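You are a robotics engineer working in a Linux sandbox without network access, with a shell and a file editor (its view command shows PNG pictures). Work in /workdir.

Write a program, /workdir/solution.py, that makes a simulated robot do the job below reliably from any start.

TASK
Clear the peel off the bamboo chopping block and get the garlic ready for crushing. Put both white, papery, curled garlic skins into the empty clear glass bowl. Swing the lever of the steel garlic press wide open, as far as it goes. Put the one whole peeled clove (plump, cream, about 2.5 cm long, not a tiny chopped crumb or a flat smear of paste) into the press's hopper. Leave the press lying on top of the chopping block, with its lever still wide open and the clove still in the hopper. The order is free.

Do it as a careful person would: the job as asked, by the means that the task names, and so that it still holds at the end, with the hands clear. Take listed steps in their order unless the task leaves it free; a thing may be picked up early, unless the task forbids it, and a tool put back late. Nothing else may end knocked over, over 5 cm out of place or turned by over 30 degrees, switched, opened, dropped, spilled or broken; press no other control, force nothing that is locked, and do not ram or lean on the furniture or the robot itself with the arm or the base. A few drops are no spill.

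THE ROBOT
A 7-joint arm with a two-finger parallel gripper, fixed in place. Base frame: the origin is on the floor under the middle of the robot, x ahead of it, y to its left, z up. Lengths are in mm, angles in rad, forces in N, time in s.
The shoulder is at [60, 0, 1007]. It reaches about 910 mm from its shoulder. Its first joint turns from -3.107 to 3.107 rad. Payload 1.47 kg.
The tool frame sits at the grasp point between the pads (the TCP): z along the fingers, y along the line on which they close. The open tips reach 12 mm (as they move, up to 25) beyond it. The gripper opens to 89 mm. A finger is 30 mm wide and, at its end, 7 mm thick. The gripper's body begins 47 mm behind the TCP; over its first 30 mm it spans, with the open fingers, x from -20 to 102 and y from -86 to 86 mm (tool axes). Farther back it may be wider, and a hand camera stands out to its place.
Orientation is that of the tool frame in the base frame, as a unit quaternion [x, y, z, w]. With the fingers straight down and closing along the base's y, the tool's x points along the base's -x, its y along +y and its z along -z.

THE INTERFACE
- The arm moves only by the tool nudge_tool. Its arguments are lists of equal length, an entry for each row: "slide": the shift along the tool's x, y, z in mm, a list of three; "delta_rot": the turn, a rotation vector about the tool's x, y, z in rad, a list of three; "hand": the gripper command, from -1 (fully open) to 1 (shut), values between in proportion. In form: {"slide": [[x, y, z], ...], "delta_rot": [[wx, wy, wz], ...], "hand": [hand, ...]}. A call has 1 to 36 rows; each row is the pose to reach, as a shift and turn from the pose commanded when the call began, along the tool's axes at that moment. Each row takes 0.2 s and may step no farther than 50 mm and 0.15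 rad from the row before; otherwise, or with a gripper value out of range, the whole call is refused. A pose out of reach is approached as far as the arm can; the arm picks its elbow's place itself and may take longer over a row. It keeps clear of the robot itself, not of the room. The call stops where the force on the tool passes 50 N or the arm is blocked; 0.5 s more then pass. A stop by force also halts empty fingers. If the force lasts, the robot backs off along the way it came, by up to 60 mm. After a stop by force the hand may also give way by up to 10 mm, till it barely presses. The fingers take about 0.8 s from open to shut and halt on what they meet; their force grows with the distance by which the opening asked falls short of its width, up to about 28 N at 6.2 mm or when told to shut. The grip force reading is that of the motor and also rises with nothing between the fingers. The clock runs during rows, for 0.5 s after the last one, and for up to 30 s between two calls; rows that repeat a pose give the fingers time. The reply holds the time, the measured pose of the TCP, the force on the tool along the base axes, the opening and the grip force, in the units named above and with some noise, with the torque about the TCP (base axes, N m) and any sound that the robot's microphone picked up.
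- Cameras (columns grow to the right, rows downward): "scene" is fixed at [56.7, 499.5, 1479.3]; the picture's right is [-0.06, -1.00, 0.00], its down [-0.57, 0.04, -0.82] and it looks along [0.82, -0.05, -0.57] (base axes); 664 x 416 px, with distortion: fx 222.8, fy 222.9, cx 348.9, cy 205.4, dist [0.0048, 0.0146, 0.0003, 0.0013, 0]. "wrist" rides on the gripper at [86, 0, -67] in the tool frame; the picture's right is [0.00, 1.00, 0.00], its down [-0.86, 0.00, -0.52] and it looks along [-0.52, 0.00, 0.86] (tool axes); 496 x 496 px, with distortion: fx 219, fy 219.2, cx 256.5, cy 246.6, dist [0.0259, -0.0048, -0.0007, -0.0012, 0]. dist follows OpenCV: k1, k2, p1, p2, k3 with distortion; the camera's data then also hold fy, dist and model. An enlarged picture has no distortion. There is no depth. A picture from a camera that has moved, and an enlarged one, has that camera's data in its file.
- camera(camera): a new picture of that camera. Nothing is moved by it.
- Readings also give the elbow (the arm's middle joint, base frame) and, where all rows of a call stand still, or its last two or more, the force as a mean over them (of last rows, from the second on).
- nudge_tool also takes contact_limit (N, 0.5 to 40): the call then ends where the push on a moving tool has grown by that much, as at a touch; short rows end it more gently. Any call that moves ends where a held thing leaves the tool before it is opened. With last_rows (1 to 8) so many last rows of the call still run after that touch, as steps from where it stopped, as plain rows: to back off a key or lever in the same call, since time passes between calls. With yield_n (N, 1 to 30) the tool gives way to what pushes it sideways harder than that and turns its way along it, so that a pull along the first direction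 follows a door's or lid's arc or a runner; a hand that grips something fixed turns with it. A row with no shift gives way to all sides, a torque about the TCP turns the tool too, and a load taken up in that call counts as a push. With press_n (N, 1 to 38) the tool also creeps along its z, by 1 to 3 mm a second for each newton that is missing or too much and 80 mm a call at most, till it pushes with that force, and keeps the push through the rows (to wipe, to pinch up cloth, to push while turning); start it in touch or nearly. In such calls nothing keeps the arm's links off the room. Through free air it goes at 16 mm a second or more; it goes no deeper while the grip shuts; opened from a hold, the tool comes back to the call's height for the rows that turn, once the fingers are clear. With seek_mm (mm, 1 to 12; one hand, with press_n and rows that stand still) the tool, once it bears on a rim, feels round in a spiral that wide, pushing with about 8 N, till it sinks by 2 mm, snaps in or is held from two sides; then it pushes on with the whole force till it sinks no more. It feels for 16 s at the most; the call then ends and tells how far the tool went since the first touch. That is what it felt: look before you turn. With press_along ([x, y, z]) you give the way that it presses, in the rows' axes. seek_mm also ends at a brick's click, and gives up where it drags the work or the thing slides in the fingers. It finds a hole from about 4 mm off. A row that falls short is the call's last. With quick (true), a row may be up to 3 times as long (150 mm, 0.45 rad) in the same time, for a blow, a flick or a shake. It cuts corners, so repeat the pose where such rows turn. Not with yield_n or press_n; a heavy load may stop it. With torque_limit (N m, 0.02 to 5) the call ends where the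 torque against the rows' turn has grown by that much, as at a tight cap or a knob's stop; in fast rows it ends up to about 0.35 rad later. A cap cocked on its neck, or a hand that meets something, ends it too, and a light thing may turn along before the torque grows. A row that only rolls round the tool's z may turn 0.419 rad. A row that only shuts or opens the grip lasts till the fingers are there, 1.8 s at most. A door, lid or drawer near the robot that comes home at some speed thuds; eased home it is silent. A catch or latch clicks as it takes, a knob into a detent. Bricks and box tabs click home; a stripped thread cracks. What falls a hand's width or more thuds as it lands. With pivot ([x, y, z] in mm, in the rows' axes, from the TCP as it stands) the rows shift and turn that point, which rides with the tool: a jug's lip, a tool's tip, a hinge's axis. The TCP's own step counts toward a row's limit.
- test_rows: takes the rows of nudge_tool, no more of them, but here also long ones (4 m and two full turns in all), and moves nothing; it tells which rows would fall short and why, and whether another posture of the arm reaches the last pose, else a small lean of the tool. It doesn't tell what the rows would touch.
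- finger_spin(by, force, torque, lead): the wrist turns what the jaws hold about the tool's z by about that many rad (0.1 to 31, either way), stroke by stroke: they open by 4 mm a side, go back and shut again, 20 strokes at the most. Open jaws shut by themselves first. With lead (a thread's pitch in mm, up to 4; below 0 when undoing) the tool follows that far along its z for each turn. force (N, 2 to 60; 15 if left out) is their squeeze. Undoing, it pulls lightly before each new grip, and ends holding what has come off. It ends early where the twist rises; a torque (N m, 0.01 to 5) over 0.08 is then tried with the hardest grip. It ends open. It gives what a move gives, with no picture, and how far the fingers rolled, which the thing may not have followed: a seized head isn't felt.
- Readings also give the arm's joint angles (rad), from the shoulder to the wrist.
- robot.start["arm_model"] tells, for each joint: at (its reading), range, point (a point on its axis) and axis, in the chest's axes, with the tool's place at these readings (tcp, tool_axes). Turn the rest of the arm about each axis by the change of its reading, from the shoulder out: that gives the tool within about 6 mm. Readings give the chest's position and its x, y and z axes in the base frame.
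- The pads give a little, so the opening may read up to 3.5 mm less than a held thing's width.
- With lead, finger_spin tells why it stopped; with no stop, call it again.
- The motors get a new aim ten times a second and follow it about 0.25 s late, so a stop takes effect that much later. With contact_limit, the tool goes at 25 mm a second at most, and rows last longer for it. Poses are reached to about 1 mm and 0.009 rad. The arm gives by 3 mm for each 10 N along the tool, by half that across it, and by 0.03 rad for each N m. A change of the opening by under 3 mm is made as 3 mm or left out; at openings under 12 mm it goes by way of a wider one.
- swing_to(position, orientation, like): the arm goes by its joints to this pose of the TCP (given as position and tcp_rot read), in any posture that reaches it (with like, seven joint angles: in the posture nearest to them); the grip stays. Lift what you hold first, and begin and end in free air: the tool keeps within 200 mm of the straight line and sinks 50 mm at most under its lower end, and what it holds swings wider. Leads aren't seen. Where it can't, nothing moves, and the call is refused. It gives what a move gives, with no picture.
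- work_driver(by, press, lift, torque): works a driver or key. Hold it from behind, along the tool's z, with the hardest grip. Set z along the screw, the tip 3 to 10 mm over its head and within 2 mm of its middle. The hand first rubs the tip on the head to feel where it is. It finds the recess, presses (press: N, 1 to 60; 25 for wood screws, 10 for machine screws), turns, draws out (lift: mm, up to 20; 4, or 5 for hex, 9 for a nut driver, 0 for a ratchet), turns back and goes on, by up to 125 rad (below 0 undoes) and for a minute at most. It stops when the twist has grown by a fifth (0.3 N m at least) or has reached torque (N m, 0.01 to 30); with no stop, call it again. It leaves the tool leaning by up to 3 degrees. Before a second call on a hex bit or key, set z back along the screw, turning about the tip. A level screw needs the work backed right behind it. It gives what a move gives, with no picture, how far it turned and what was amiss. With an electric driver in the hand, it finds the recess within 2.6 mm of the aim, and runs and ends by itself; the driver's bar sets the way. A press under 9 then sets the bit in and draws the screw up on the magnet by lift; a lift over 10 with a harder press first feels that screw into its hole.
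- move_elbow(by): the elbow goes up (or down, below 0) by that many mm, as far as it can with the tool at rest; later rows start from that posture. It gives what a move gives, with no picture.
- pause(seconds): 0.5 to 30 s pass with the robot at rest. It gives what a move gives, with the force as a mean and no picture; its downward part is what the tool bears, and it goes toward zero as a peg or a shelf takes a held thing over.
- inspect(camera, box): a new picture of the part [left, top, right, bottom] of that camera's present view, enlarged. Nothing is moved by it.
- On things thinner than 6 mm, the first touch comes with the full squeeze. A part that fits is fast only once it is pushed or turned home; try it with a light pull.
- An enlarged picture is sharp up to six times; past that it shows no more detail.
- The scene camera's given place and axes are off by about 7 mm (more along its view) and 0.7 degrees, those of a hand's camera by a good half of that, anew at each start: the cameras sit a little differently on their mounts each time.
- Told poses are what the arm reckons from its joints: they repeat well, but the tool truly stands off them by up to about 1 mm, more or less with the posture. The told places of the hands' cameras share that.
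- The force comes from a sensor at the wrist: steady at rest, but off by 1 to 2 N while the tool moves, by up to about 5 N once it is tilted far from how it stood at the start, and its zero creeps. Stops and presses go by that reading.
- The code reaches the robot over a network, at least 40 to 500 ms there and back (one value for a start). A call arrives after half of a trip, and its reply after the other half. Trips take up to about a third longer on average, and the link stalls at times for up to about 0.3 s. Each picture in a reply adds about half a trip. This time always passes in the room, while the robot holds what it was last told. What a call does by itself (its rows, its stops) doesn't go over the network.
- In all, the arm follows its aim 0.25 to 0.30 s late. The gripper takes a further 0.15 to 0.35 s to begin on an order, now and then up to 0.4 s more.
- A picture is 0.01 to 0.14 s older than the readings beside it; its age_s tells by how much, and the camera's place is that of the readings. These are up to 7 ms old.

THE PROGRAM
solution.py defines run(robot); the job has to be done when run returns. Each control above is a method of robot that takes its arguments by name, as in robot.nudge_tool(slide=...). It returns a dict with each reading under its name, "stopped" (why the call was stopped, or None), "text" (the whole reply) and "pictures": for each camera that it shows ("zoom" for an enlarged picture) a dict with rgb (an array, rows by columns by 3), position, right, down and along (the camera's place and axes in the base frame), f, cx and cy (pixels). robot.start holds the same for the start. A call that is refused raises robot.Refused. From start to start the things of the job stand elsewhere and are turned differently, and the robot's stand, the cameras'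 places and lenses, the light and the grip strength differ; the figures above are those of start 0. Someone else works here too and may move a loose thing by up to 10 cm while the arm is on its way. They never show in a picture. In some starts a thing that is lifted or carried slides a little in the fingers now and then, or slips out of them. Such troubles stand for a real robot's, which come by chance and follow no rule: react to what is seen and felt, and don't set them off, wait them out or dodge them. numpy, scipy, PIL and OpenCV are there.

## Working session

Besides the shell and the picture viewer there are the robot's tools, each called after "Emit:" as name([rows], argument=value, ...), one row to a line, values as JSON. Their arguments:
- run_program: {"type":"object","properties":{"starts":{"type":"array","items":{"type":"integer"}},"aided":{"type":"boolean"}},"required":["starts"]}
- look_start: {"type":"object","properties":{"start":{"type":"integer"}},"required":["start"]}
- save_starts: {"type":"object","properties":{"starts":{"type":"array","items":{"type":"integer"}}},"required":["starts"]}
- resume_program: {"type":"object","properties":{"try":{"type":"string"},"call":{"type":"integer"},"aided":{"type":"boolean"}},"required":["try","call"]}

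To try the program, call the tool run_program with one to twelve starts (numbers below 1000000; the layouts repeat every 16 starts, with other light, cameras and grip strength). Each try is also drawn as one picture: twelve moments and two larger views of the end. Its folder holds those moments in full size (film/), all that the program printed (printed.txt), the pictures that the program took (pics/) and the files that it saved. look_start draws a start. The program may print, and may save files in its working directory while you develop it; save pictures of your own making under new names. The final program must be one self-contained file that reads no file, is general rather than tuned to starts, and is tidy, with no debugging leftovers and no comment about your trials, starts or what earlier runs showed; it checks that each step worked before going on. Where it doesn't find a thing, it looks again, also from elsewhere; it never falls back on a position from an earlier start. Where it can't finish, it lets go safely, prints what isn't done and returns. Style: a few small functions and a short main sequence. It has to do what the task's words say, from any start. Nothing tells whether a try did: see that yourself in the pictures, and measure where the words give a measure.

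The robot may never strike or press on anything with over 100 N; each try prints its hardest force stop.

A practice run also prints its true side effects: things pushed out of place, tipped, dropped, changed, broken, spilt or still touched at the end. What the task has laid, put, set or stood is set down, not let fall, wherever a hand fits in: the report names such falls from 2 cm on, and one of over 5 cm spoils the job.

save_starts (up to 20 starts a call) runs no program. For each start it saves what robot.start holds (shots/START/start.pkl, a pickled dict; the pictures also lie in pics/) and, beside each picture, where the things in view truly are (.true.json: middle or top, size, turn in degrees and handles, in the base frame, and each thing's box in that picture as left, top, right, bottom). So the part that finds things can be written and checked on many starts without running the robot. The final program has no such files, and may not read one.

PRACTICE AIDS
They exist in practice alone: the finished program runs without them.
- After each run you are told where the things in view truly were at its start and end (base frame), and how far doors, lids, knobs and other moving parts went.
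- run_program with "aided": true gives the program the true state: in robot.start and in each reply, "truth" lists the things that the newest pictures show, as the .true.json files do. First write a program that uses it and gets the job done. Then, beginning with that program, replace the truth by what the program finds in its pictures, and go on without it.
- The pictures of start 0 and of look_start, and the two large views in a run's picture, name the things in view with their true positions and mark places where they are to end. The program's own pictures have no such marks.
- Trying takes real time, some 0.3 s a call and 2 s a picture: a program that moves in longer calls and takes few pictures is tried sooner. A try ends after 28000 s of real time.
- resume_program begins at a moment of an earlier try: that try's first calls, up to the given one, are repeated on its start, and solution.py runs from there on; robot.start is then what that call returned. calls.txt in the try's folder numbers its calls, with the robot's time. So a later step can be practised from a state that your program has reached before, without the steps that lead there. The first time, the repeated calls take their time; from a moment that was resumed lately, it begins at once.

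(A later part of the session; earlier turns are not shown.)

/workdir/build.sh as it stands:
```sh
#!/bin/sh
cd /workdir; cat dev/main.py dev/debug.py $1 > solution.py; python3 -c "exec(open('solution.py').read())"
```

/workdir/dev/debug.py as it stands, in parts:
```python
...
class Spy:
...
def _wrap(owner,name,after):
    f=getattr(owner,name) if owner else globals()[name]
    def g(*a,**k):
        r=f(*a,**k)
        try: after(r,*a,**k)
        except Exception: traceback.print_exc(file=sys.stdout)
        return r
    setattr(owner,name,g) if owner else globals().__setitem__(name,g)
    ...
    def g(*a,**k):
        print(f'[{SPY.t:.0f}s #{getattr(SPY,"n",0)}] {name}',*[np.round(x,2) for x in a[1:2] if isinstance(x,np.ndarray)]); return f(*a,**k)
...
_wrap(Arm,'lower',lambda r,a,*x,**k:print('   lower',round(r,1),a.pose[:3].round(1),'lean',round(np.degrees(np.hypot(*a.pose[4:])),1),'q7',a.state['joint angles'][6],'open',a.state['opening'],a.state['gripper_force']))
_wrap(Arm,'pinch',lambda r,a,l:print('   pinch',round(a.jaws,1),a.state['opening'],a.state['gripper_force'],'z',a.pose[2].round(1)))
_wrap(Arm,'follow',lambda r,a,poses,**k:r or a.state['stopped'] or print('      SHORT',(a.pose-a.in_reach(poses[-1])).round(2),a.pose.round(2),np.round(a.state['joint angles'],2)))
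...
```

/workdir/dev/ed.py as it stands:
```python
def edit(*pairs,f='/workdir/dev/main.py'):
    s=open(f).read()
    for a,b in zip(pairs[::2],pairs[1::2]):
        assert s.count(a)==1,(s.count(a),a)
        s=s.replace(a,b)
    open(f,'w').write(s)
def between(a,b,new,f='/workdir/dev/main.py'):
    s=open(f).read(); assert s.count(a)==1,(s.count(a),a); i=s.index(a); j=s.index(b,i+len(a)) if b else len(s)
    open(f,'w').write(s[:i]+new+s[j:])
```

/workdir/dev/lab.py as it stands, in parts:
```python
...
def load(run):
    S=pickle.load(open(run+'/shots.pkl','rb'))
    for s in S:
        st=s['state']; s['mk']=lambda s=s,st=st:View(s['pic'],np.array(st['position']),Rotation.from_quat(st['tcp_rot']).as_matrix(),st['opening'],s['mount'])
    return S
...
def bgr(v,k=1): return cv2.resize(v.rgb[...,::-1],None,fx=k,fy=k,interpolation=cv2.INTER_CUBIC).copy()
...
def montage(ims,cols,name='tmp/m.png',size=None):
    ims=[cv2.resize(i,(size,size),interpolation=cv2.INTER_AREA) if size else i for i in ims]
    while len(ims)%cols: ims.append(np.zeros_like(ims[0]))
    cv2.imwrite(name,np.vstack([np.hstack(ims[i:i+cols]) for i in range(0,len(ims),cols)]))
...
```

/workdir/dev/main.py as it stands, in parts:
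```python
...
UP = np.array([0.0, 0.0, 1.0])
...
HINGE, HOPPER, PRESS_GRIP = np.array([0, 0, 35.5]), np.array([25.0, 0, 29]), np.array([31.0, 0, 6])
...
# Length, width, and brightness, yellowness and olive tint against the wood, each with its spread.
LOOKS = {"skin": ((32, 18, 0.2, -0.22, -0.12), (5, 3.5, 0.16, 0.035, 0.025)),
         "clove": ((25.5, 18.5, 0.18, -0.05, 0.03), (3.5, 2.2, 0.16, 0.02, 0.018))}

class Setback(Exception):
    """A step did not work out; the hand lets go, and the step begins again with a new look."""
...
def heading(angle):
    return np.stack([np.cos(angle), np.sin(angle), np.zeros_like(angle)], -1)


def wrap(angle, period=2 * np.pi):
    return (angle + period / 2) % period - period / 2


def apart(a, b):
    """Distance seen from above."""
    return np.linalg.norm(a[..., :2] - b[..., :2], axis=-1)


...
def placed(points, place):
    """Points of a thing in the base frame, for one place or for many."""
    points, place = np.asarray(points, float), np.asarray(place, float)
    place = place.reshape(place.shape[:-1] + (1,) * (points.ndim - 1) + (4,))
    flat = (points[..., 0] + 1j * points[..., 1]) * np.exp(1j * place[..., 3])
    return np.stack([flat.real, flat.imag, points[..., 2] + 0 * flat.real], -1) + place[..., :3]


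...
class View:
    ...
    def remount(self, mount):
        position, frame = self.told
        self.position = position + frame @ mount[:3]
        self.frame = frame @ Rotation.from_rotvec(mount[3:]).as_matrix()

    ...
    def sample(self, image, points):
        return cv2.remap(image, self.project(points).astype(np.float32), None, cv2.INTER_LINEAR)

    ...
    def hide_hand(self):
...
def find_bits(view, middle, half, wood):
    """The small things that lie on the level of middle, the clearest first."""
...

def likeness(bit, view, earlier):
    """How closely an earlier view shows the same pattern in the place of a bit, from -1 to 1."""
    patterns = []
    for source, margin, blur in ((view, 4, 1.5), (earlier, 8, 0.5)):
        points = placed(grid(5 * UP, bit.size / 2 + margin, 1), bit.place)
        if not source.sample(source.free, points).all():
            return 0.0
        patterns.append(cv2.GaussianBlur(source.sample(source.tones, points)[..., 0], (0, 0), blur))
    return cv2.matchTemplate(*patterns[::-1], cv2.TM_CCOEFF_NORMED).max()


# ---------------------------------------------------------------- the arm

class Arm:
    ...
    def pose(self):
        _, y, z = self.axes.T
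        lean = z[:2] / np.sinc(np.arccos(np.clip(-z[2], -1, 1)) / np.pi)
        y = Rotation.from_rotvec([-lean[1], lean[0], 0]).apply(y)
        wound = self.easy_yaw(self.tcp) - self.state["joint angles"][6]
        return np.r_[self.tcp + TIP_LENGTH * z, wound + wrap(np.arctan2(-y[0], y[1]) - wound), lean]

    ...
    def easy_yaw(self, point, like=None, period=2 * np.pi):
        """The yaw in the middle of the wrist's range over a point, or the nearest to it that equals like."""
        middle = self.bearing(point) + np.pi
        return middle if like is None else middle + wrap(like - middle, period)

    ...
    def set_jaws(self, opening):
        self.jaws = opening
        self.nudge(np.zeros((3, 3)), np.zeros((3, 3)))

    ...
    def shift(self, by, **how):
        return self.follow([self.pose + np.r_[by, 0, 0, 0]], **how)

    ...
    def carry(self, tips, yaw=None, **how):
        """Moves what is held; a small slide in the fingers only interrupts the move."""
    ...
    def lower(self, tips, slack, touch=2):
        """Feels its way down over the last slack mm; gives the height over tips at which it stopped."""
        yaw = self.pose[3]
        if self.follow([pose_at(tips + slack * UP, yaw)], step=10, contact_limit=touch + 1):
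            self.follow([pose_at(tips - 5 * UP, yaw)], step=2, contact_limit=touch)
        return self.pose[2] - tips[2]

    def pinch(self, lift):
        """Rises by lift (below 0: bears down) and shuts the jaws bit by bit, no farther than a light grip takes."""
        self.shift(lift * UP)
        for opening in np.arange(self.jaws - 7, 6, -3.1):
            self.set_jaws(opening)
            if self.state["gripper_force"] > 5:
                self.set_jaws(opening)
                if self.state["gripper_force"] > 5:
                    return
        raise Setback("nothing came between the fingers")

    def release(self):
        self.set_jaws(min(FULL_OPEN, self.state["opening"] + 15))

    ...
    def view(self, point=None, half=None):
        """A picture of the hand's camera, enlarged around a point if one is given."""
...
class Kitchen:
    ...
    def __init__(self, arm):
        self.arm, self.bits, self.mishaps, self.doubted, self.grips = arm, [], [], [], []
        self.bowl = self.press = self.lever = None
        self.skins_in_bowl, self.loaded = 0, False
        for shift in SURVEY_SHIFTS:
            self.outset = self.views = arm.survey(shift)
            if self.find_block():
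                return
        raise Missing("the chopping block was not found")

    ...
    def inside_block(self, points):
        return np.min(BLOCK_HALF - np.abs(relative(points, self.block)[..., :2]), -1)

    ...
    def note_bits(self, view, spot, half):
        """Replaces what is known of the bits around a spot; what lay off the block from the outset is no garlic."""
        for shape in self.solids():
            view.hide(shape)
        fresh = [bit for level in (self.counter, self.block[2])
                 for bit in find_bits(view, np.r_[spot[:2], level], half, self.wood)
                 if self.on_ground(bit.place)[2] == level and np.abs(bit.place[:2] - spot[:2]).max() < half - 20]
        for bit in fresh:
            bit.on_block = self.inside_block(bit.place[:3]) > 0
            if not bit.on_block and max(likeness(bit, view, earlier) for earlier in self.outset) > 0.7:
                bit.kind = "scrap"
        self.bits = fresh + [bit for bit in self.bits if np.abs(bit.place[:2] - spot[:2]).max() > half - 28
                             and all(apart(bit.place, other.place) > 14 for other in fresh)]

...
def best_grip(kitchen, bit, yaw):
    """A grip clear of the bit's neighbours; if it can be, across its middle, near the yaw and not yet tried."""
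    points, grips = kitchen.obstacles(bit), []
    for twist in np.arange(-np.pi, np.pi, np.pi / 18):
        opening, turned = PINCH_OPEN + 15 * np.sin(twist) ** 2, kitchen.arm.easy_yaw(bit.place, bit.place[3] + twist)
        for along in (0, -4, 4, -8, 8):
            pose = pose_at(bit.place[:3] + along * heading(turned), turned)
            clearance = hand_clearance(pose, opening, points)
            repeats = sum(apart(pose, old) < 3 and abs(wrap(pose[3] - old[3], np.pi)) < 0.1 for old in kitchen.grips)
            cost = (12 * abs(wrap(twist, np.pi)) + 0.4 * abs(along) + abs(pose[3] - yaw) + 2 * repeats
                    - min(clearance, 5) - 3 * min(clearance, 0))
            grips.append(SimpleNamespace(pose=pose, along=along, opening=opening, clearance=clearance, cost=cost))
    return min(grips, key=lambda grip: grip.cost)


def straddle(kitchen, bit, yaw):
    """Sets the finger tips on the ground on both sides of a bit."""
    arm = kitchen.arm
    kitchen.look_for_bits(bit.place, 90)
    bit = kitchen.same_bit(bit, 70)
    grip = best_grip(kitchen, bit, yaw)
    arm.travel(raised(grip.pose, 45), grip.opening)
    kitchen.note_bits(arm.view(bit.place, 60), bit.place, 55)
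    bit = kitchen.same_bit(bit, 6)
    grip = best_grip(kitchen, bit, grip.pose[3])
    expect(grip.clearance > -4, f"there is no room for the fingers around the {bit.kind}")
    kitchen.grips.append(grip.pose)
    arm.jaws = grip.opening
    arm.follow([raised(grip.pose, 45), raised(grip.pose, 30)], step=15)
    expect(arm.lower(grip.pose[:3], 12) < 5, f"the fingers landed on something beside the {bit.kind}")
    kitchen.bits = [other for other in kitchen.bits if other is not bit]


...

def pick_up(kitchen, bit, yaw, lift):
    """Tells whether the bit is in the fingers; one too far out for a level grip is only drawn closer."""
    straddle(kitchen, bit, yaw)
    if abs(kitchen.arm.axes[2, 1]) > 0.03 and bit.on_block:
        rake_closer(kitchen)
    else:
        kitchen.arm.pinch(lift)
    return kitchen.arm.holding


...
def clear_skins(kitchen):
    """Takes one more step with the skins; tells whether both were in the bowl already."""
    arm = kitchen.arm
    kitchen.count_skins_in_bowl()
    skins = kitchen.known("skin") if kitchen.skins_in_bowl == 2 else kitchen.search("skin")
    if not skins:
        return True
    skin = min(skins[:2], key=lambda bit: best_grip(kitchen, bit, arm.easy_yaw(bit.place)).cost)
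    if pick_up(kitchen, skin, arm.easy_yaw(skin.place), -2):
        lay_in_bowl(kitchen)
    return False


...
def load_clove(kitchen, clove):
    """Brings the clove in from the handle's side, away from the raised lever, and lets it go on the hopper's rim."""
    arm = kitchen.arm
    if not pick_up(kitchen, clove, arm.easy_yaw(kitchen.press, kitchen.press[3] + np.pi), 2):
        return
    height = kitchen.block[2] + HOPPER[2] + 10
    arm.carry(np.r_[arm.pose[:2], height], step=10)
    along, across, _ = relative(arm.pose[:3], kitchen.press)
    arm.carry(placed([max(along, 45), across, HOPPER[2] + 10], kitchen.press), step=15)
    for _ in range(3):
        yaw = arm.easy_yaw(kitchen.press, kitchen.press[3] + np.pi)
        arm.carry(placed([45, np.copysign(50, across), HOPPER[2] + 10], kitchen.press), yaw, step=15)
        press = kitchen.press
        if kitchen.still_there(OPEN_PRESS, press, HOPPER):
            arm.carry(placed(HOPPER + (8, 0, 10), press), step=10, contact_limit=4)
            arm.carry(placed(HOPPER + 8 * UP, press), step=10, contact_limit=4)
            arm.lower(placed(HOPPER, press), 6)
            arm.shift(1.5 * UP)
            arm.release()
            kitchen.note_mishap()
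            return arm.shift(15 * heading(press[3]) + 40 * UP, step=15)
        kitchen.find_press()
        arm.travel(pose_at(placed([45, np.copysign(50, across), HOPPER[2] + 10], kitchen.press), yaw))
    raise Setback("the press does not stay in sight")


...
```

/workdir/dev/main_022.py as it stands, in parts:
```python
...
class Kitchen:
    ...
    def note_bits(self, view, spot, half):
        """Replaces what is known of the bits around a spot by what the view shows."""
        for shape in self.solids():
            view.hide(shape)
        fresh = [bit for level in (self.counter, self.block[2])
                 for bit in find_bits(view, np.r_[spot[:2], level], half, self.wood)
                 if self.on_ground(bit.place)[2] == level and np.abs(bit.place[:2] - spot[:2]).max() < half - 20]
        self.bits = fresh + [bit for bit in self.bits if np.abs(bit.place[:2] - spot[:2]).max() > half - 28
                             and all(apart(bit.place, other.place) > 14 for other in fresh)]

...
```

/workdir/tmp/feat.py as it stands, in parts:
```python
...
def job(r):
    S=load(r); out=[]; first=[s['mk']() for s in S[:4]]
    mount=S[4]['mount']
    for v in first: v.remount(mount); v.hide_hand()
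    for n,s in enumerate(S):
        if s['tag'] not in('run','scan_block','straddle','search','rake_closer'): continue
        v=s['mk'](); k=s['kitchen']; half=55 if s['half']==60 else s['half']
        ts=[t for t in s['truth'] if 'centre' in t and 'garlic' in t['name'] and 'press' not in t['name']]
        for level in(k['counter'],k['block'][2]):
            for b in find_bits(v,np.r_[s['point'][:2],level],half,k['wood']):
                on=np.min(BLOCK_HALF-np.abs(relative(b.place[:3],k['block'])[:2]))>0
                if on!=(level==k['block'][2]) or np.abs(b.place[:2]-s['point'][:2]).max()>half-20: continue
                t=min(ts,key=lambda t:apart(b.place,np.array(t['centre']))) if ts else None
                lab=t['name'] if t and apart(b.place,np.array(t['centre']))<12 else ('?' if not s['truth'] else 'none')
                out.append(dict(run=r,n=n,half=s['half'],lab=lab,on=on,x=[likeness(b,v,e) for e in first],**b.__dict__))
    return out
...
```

```bash
cd /workdir && for s in 131 23 26; do echo == $s; grep -E "INJ|STOP|~garlic press|~garlic skin|press \[|there|Setback" runs/024_start$s/log.txt | cut -c1-170 | head -19; done; cat > tmp/a.py <<'E'
exec(open('/workdir/dev/lab.py').read())
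ims=[]
for r in('131','23','26'):
    S=load('runs/024_start'+r)
    ims.append(bgr([s for s in S if s['tag']=='find_press'][1]['mk']()))
S=load('runs/024_start23'); Q=[s for s in S if s['tag']=='search']
ims+=[bgr(Q[0]['mk']())]
S=load('runs/024_start26');Q=[s for s in S if s['tag']=='still_there']; ims+=[bgr(Q[-1]['mk']())]
ims+=[cv2.imread(sorted(glob.glob('runs/024_start23/film/*'))[-1])]
montage(ims,3,size=496)
E
python3 tmp/a.py
```

```text
== 131
      STOP row 4: the held thing left the tool; the commande [670. 210. 978.] 14.3 0.0
Setback: what was carried slipped out.
      ~garlic skin now (669.0, 254.0, 929.0) [(58.0, 0)]
      ~garlic skin now (635.0, -135.0, 964.0) [(-4.0, 7)]
   there? True 0.71 [-0.25  1.5   0.   -0.01] [0.2 1.5]
      ~garlic skin now (637.0, -135.0, 893.0) [(-4.0, 0)]
      ~garlic skin now (613.0, -128.0, 958.0) [(3.0, 20)]
   there? True 0.7 [-0.75 -0.75  0.   -0.11] [-0.5 -1. ]
      ~garlic skin now (612.0, -131.0, 892.0) [(3.0, 5)]
      ~garlic skin now (645.0, -135.0, 893.0) [(-1.0, 31)]
      REFUSED swing_to it found no way there; nothing moved
   press [ 523.12 -187.29  880.72    3.07] 0.6 0.29 lever 0 loaded False err [-0.1 -0.7] 0.1deg true lever -0.0 tilt 0
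[196s #112] move_press [468.63 383.54 923.72   5.48]
   there? True 0.59 [-2.  0.  0. -0.] err [ 1.9 -0.6] -0.1deg true lever -0.0 tilt 0
   INJECTED drop at [491.1   7.2 963.7   3.9] inside block 9.0
Setback: injected.
      REFUSED swing_to it found no way there; nothing moved
      ~garlic press now (448.0, -23.0, 929.0) [(-147.0, 19)]
   press [533.1   23.22 880.72   3.68] 0.46 0.38 lever 0 loaded False err [-17.8   6.9] -1.9deg true lever -0.0 tilt 19
== 23
      ~garlic skin now (559.0, 306.0, 931.0) [(-125.0, 0)]
      ~garlic skin now (559.0, 306.0, 931.0) [(-125.0, 0)]
      STOP row 1: the held thing left the tool; the commande [558. 305. 949.] 14.9 3.3
   INJECTED drop at [596.6  23.1 955.7   3.3] inside block -25.0
Setback: injected.
      ~garlic skin now (594.0, 35.0, 888.0) [(-149.0, 0)]
      ~garlic skin now (594.0, 35.0, 888.0) [(-149.0, 0)]
      ~garlic skin now (607.0, -75.0, 961.0) [(13.0, 1)]
   there? True 0.74 [-0.25 -1.    0.   -0.02] [-1.  -1.8]
      ~garlic skin now (600.0, -73.0, 891.0) [(-21.0, 0)]
      ~garlic skin now (594.0, 35.0, 888.0) [(-149.0, 0)]
      ~garlic skin now (594.0, 35.0, 888.0) [(-149.0, 0)]
      ~garlic skin now (594.0, 35.0, 888.0) [(-149.0, 0)]
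Setback: no skin was found.
      REFUSED swing_to it found no way there; nothing moved
   press [ 366.24 -268.39  880.37    0.32] 0.6 0.38 lever 0 loaded False err [0.4 0.6] 0.2deg true lever -0.0 tilt 1
[250s #146] move_press [396.96 322.65 923.37   5.31]
   there? True 0.56 [-0.75  0.25  0.   -0.01] err [-0.2  0.7] -0.6deg true lever -0.0 tilt 1
   INJECTED drop at [407.4  56.4 962.9   2.7] inside block 9.0
== 26
      STOP row 6: the held thing left the tool; the commande [604.  56. 979.] 12.3 0.1
Setback: what was carried slipped out.
      ~garlic skin now (617.0, 107.0, 931.0) [(-178.0, 0)]
      ~garlic skin now (570.0, -272.0, 958.0) [(-10.0, 0)]
   there? True 0.75 [-1.75 -0.75  0.    0.02] [-1.8 -2.8]
      ~garlic skin now (569.0, -272.0, 891.0) [(-10.0, 0)]
      ~garlic skin now (549.0, -260.0, 962.0) [(160.0, 0)]
   there? True 0.65 [-0.75 -1.    0.    0.17] [-1.  -2.8]
      ~garlic skin now (549.0, -260.0, 893.0) [(160.0, 2)]
      ~garlic skin now (580.0, -272.0, 891.0) [(3.0, 2)]
      REFUSED swing_to it found no way there; nothing moved
   press [ 437.73 -142.38  879.98    3.88] 0.64 0.45 lever 0 loaded False err [0.4 1.7] 0.5deg true lever -0.0 tilt 0
[179s #113] move_press [378.62 273.87 922.98   5.74]
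   there? True 0.44 [-3.75 -1.    0.    0.01] err [3.8 0.1] 0.9deg true lever -0.0 tilt 0
   INJECTED drop at [412.8 -91.4 962.8   4.2] inside block 10.0
Setback: injected.
      REFUSED swing_to it found no way there; nothing moved
      ~garlic press now (377.0, -134.0, 929.0) [(-130.0, 19)]
   press [446.33 -74.24 879.98   3.94] 0.45 0.32 lever 0 loaded False err [-11.7  12.4] -4.2deg true lever -0.0 tilt 19
```

View /workdir/tmp/m.png

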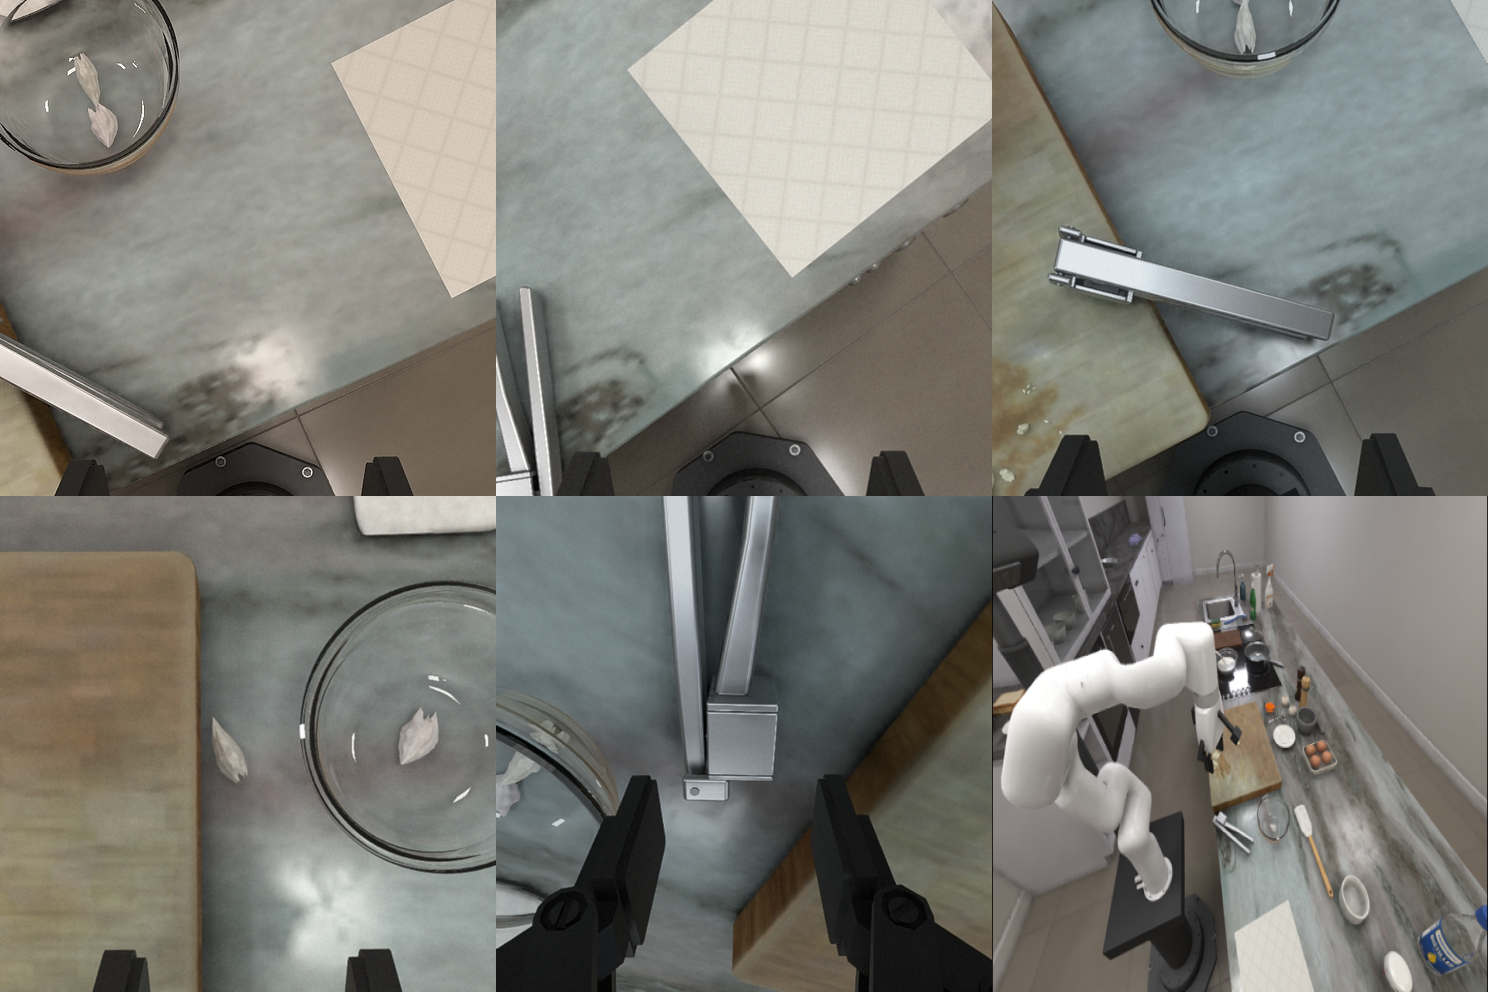

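```bash
cd /workdir && cat > tmp/a.py <<'E'
import glob,re
R=[]
for r in sorted(glob.glob('runs/0*')):
    if r[5:8]<'018': continue
    L=open(r+'/log.txt').read().split('\n')
    for i,l in enumerate(L):
        if l.startswith('   pinch'):
            j=i+1
            while j<len(L) and not L[j].startswith(('   lower','Setback')): j+=1
            kind='skin' if 'lay_in' in ' '.join(L[i+1:i+3]) else 'clove'
            out=L[j][:30] if j<len(L) and L[j].startswith('Setback') else 'ok'
            if 'inj' not in out: R.append((kind,*map(float,l.split()[1:4]),out,r[5:]))
import numpy as np
for kind in('skin','clove'):
    for lo,hi in((5,7),(7,9),(9,12),(12,15),(15,30)):
        X=[x for x in R if x[0]==kind and lo<=x[3]<hi]; print(kind,lo,hi,len(X),[(x[1:4],x[5]) for x in X if x[4]!='ok'])
E
python3 tmp/a.py; cat > tmp/b.py <<'E'
exec(open('/workdir/dev/lab.py').read())
S=load('runs/024_start23')
for s in S:
    if s['tag']=='search' and apart(s['point'],np.array([594,35]))<110:
        k=s['kitchen']; v=s['mk']()
        print(s['point'][:2].round(),v.position.round(),[(b.kind,b.place[:2].round(),b.looks,round(b.misfit,1),round(b.score,1)) for b in find_bits(v,np.r_[s['point'][:2],k['counter']],140,k['wood']) if apart(b.place,np.array([594,35]))<20])
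E
python3 tmp/b.py | head -8
```

```text
skin 5 7 14 [((16.7, 15.5, 5.6), '018_start19'), ((16.7, 16.1, 6.9), '020_start16'), ((13.6, 15.2, 6.4), '022_start113'), ((13.6, 15.2, 6.4), '022_start131'), ((13.6, 15.2, 6.5), '024_start26')]
skin 7 9 10 []
skin 9 12 21 [((13.6, 16.7, 10.6), '022_start131')]
skin 12 15 19 [((16.7, 20.1, 13.3), '022_start131'), ((16.7, 20.1, 12.7), '024_start131')]
skin 15 30 8 []
clove 5 7 1 []
clove 7 9 5 []
clove 9 12 22 []
clove 12 15 6 []
clove 15 30 0 []
[597.  23.] [ 540.   23. 1275.] [('skin', array([593.,  37.]), array([38.33, 21.45, -0.24, -0.21, -0.1 ]), np.float64(10.4), np.float64(11.4))]
[597.  23.] [ 530.  104. 1275.] [('skin', array([592.,  35.]), array([34.41, 17.14, -0.06, -0.2 , -0.1 ]), np.float64(4.2), np.float64(12.1))]
[597.  23.] [ 531.  -57. 1276.] []
[597.  23.] [ 650.   23. 1274.] [('skin', array([594.,  37.]), array([37.32, 18.18, -0.22, -0.21, -0.1 ]), np.float64(9.2), np.float64(11.0))]
```

```bash
cd /workdir && cat > tmp/b.py <<'E'
exec(open('/workdir/dev/lab.py').read())
def contrast(bit,view):
    ring=heading(np.arange(0,2*np.pi,0.2))
    def at(k,m): 
        p=placed(np.array([ring*np.r_[bit.size/2*kk+m,0]+5*UP for kk in k]),bit.place); return view.sample(view.tones,p).reshape(-1,3),view.sample(view.free,p).all()
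    (a,f),(b,g)=at((0.2,0.4,0.6),0),at((1,1.2),4)
    return np.median(a,0)-np.median(b,0) if f and g else np.full(3,np.nan)
for run,pos in(('024_start23',(594,35)),('019_start18',(642,44)),('022_start131',(742,338))):
  S=load('runs/'+run); first=[s['mk']() for s in S[:4]]
  for v in first: v.remount(S[4]['mount']); v.hide_hand()
  n=0
  for s in S[4:]:
    if s['half']==140 and np.abs(s['point'][:2]-pos).max()<120 and n<3:
        k=s['kitchen']; v=s['mk']()
        for b in find_bits(v,np.r_[s['point'][:2],k['counter']],140,k['wood']):
            if apart(b.place,np.array(pos))<20: n+=1; print(run,b.kind,np.array([likeness(b,v,e) for e in first]),contrast(b,v),*[contrast(b,e) for e in first])
S=load('runs/019_start18'); cv2.imwrite('tmp/m.png',bgr(S[5]['mk']()))
E
python3 tmp/b.py
```

```text
024_start23 skin [ 0.72 -0.21  0.84  0.84] [ 0.17  0.05 -0.01] [ 0.16 -0.02 -0.06] [ 0.02  0.01 -0.01] [-0.1  -0.02 -0.06] [ 0.06 -0.03 -0.05]
024_start23 skin [0.42 0.13 0.7  0.53] [ 0.08  0.05 -0.  ] [ 0.18 -0.01 -0.06] [-0.02  0.   -0.02] [ 0.02 -0.02 -0.05] [ 0.09 -0.02 -0.04]
024_start23 skin [ 0.76 -0.18  0.79  0.82] [ 0.34  0.05 -0.  ] [ 0.16 -0.03 -0.06] [ 0.02  0.02 -0.02] [-0.08 -0.02 -0.06] [ 0.08 -0.03 -0.06]
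019_start18 skin [0.25 0.83 0.68 0.21] [ 0.52 -0.25 -0.1 ] [-0.08  0.06  0.04] [ 0.21 -0.14 -0.05] [ 0.4  -0.08 -0.03] [0.08 0.09 0.05]
022_start131 scrap [0.   0.05 0.47 0.  ] [0.06 0.02 0.02] [nan nan nan] [-0.15  0.03  0.01] [-0.17  0.01  0.01] [nan nan nan]
022_start131 scrap [0.   0.19 0.57 0.  ] [-0.08  0.05  0.05] [nan nan nan] [ 0.22 -0.04  0.  ] [-0.09  0.04  0.05] [nan nan nan]
022_start131 scrap [0.   0.03 0.52 0.  ] [-0.    0.03  0.02] [nan nan nan] [-0.17  0.02  0.  ] [-0.24  0.02  0.01] [nan nan nan]
```

View /workdir/tmp/m.png

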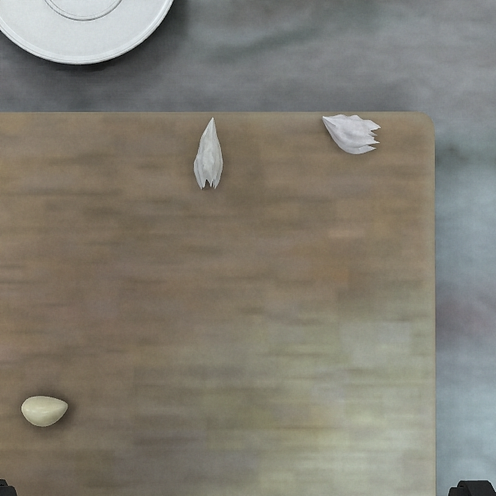

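```bash
cd /workdir && cat > tmp/e.py <<'E'
exec(open('/workdir/dev/ed.py').read())
between('def likeness(','# ---------------------------------------------------------------- the arm','')
edit('''            if not bit.on_block and max(likeness(bit, view, earlier) for earlier in self.outset) > 0.7:
                bit.kind = "scrap"
''','','self.outset = self.views =','self.views =',
'"""Replaces what is known of the bits around a spot; what lay off the block from the outset is no garlic."""','"""Replaces what is known of the bits around a spot by what the view shows."""',
'((32, 18, 0.2, -0.22, -0.12), (5, 3.5, 0.16, 0.035, 0.025))','((32, 17.5, 0.15, -0.22, -0.12), (5, 2.8, 0.21, 0.035, 0.025))',
'(3.5, 2.2, 0.16, 0.02, 0.018)','(3.5, 2.2, 0.21, 0.02, 0.018)')
between('    def pinch(','    def release','''    def pinch(self, lift, force):
        """Rises by lift (below 0: bears down) and shuts the jaws bit by bit, no farther than the force takes."""
        self.shift(lift * UP)
        for opening in np.arange(self.jaws - 7, 6, -3.1):
            self.set_jaws(opening)
            if self.state["gripper_force"] > force:
                self.set_jaws(opening)
                if self.state["gripper_force"] > force:
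                    return
        raise Setback("nothing came between the fingers")

''')
edit('def pick_up(kitchen, bit, yaw, lift):','def pick_up(kitchen, bit, yaw, lift, force):','kitchen.arm.pinch(lift)','kitchen.arm.pinch(lift, force)',
'arm.easy_yaw(skin.place), -2)','arm.easy_yaw(skin.place), lift=-2, force=8)',
'kitchen.press[3] + np.pi), 2):','kitchen.press[3] + np.pi), lift=2, force=6):',
'kitchen.grips.append(grip.pose)','kitchen.grips.append(grip)',
'sum(apart(pose, old) < 3 and abs(wrap(pose[3] - old[3], np.pi)) < 0.1 for old in kitchen.grips)','sum(apart(pose, g.pose) < 3 and abs(wrap(pose[3] - g.pose[3], np.pi)) < 0.1 for g in kitchen.grips)',
'''            arm.carry(placed(HOPPER + (8, 0, 10), press), step=10, contact_limit=4)
            arm.carry(placed(HOPPER + 8 * UP, press), step=10, contact_limit=4)
            arm.lower(placed(HOPPER, press), 6)
''','''            rim = HOPPER - (kitchen.grips[-1].along, 0, 0)
            arm.carry(placed(rim + (8, 0, 10), press), step=10, contact_limit=4)
            arm.carry(placed(rim + 8 * UP, press), step=10, contact_limit=4)
            arm.lower(placed(rim, press), 6)
''')
edit("_wrap(Arm,'pinch',lambda r,a,l:","_wrap(Arm,'pinch',lambda r,a,*l:",f='/workdir/dev/debug.py')
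E
python3 tmp/e.py && sed -i 's/x=\[likeness(b,v,e) for e in first\]/x=[0]/' tmp/feat.py && python3 tmp/feat.py && cat > tmp/b.py <<'E'
import pickle,numpy as np
np.set_printoptions(precision=2,suppress=True,linewidth=190)
O=pickle.load(open('tmp/feat.pkl','rb'))
from collections import Counter
print(Counter((o['lab'],o['kind'],bool(o['on'])) for o in O))
for lab in('garlic skin','peeled garlic clove','garlic paste'): print(lab,np.percentile([o['misfit'] for o in O if o['lab']==lab],[0,5,50,95,99,100]))
for o in O:
    if (o['kind']!='scrap' and not o['on']) or (o['kind']=='scrap' and o['lab'] in('garlic skin','peeled garlic clove')): print(o['run'][5:],o['n'],o['lab'],o['kind'],o['place'][:2].round(),np.r_[o['looks'],o['misfit'],o['score']])
E
python3 tmp/b.py | cut -c1-700 | head -30; ./build.sh
```

```text
Counter({('none', 'scrap', False): 1291, ('peeled garlic clove', 'clove', True): 742, ('garlic paste', 'scrap', True): 695, ('crumb of garlic', 'scrap', True): 691, ('garlic skin', 'skin', True): 495, ('none', 'scrap', True): 319, ('?', 'scrap', True): 102, ('?', 'scrap', False): 83, ('?', 'skin', True): 77, ('?', 'clove', True): 68, ('none', 'skin', False): 28, ('garlic skin', 'skin', False): 6, ('peeled garlic clove', 'scrap', True): 1})
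garlic skin [0.59 0.84 1.99 3.33 5.48 7.36]
peeled garlic clove [ 0.02  0.1   0.42  1.08  2.33 21.3 ]
garlic paste [ 16.42  22.79  27.68  60.78  80.85 126.82]
018_start19 7 peeled garlic clove scrap [514. 231.] [18.86  9.97 -0.04 -0.03  0.04 21.3   3.71]
019_start18 5 none skin [642.  44.] [34.37 23.75  0.31 -0.24 -0.13  6.22 18.46]
023_start131 16 none skin [695. 275.] [33.45 22.57  0.25 -0.25 -0.15  5.26 20.15]
023_start131 28 none skin [696. 275.] [33.67 22.65  0.3  -0.25 -0.15  5.58 20.81]
023_start131 40 none skin [695. 275.] [33.61 22.53  0.23 -0.25 -0.15  5.13 20.05]
023_start131 52 none skin [696. 275.] [33.59 22.64  0.27 -0.25 -0.15  5.47 20.29]
023_start131 64 none skin [696. 275.] [33.52 22.6   0.3  -0.25 -0.15  5.7  20.35]
023_start131 76 none skin [696. 275.] [33.54 22.62  0.24 -0.24 -0.15  5.21 20.55]
023_start131 88 none skin [696. 275.] [33.61 22.58  0.23 -0.25 -0.15  5.2  20.16]
023_start131 100 none skin [695. 275.] [33.6  22.57  0.25 -0.25 -0.15  5.33 20.05]
023_start131 112 none skin [696. 274.] [33.55 22.64  0.3  -0.25 -0.15  5.59 20.97]
023_start131 124 none skin [696. 275.] [33.57 22.51  0.19 -0.25 -0.15  4.97 19.77]
023_start131 136 none skin [696. 275.] [33.6  22.5   0.29 -0.25 -0.15  5.51 20.7 ]
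023_start131 148 none skin [696. 275.] [33.6  22.62  0.26 -0.24 -0.15  5.32 20.74]
023_start131 159 none skin [696. 275.] [33.6  22.59  0.33 -0.25 -0.15  5.73 20.82]
023_start131 170 none skin [696. 275.] [33.61 22.55  0.22 -0.24 -0.15  5.   20.1 ]
023_start131 181 none skin [696. 275.] [33.53 22.59  0.27 -0.25 -0.15  5.44 20.45]
023_start131 192 none skin [696. 275.] [33.48 22.53  0.24 -0.25 -0.15  5.19 19.64]
023_start131 203 none skin [696. 275.] [33.55 22.51  0.26 -0.25 -0.15  5.33 20.22]
023_start131 214 none skin [696. 275.] [33.56 22.55  0.23 -0.25 -0.15  5.34 20.14]
023_start131 225 none skin [695. 275.] [33.5  22.45  0.25 -0.25 -0.15  5.19 19.84]
023_start131 236 none skin [695. 275.] [33.45 22.54  0.25 -0.25 -0.15  5.2  20.12]
023_start131 247 none skin [696. 275.] [33.58 22.58  0.26 -0.25 -0.15  5.35 20.45]
023_start131 258 none skin [696. 275.] [33.58 22.55  0.22 -0.24 -0.15  5.11 19.82]
023_start131 269 none skin [696. 275.] [33.62 22.59  0.28 -0.25 -0.15  5.52 20.71]
023_start131 280 none skin [695. 275.] [33.5  22.53  0.22 -0.25 -0.15  5.19 19.63]
```

```bash
cd /workdir && cat > tmp/e.py <<'E'
exec(open('/workdir/dev/ed.py').read())
between('''        fresh = [bit for level in (self.counter, self.block[2])
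                 for bit in find_bits''','''        self.bits = fresh +''','''        fresh = []
        for level in (self.counter, self.block[2]):
            for bit in find_bits(view, np.r_[spot[:2], level], half, self.wood):
                sight = bit.place[:3] - view.position
                bit.on_block = self.inside_block(bit.place[:3] + sight * (self.block[2] - level) / sight[2]) > 0
                if bit.on_block == (level > self.counter) and np.abs(bit.place[:2] - spot[:2]).max() < half - 20:
                    fresh.append(bit)
''')
E
python3 tmp/e.py; ./build.sh
```

```text
(no output)
```

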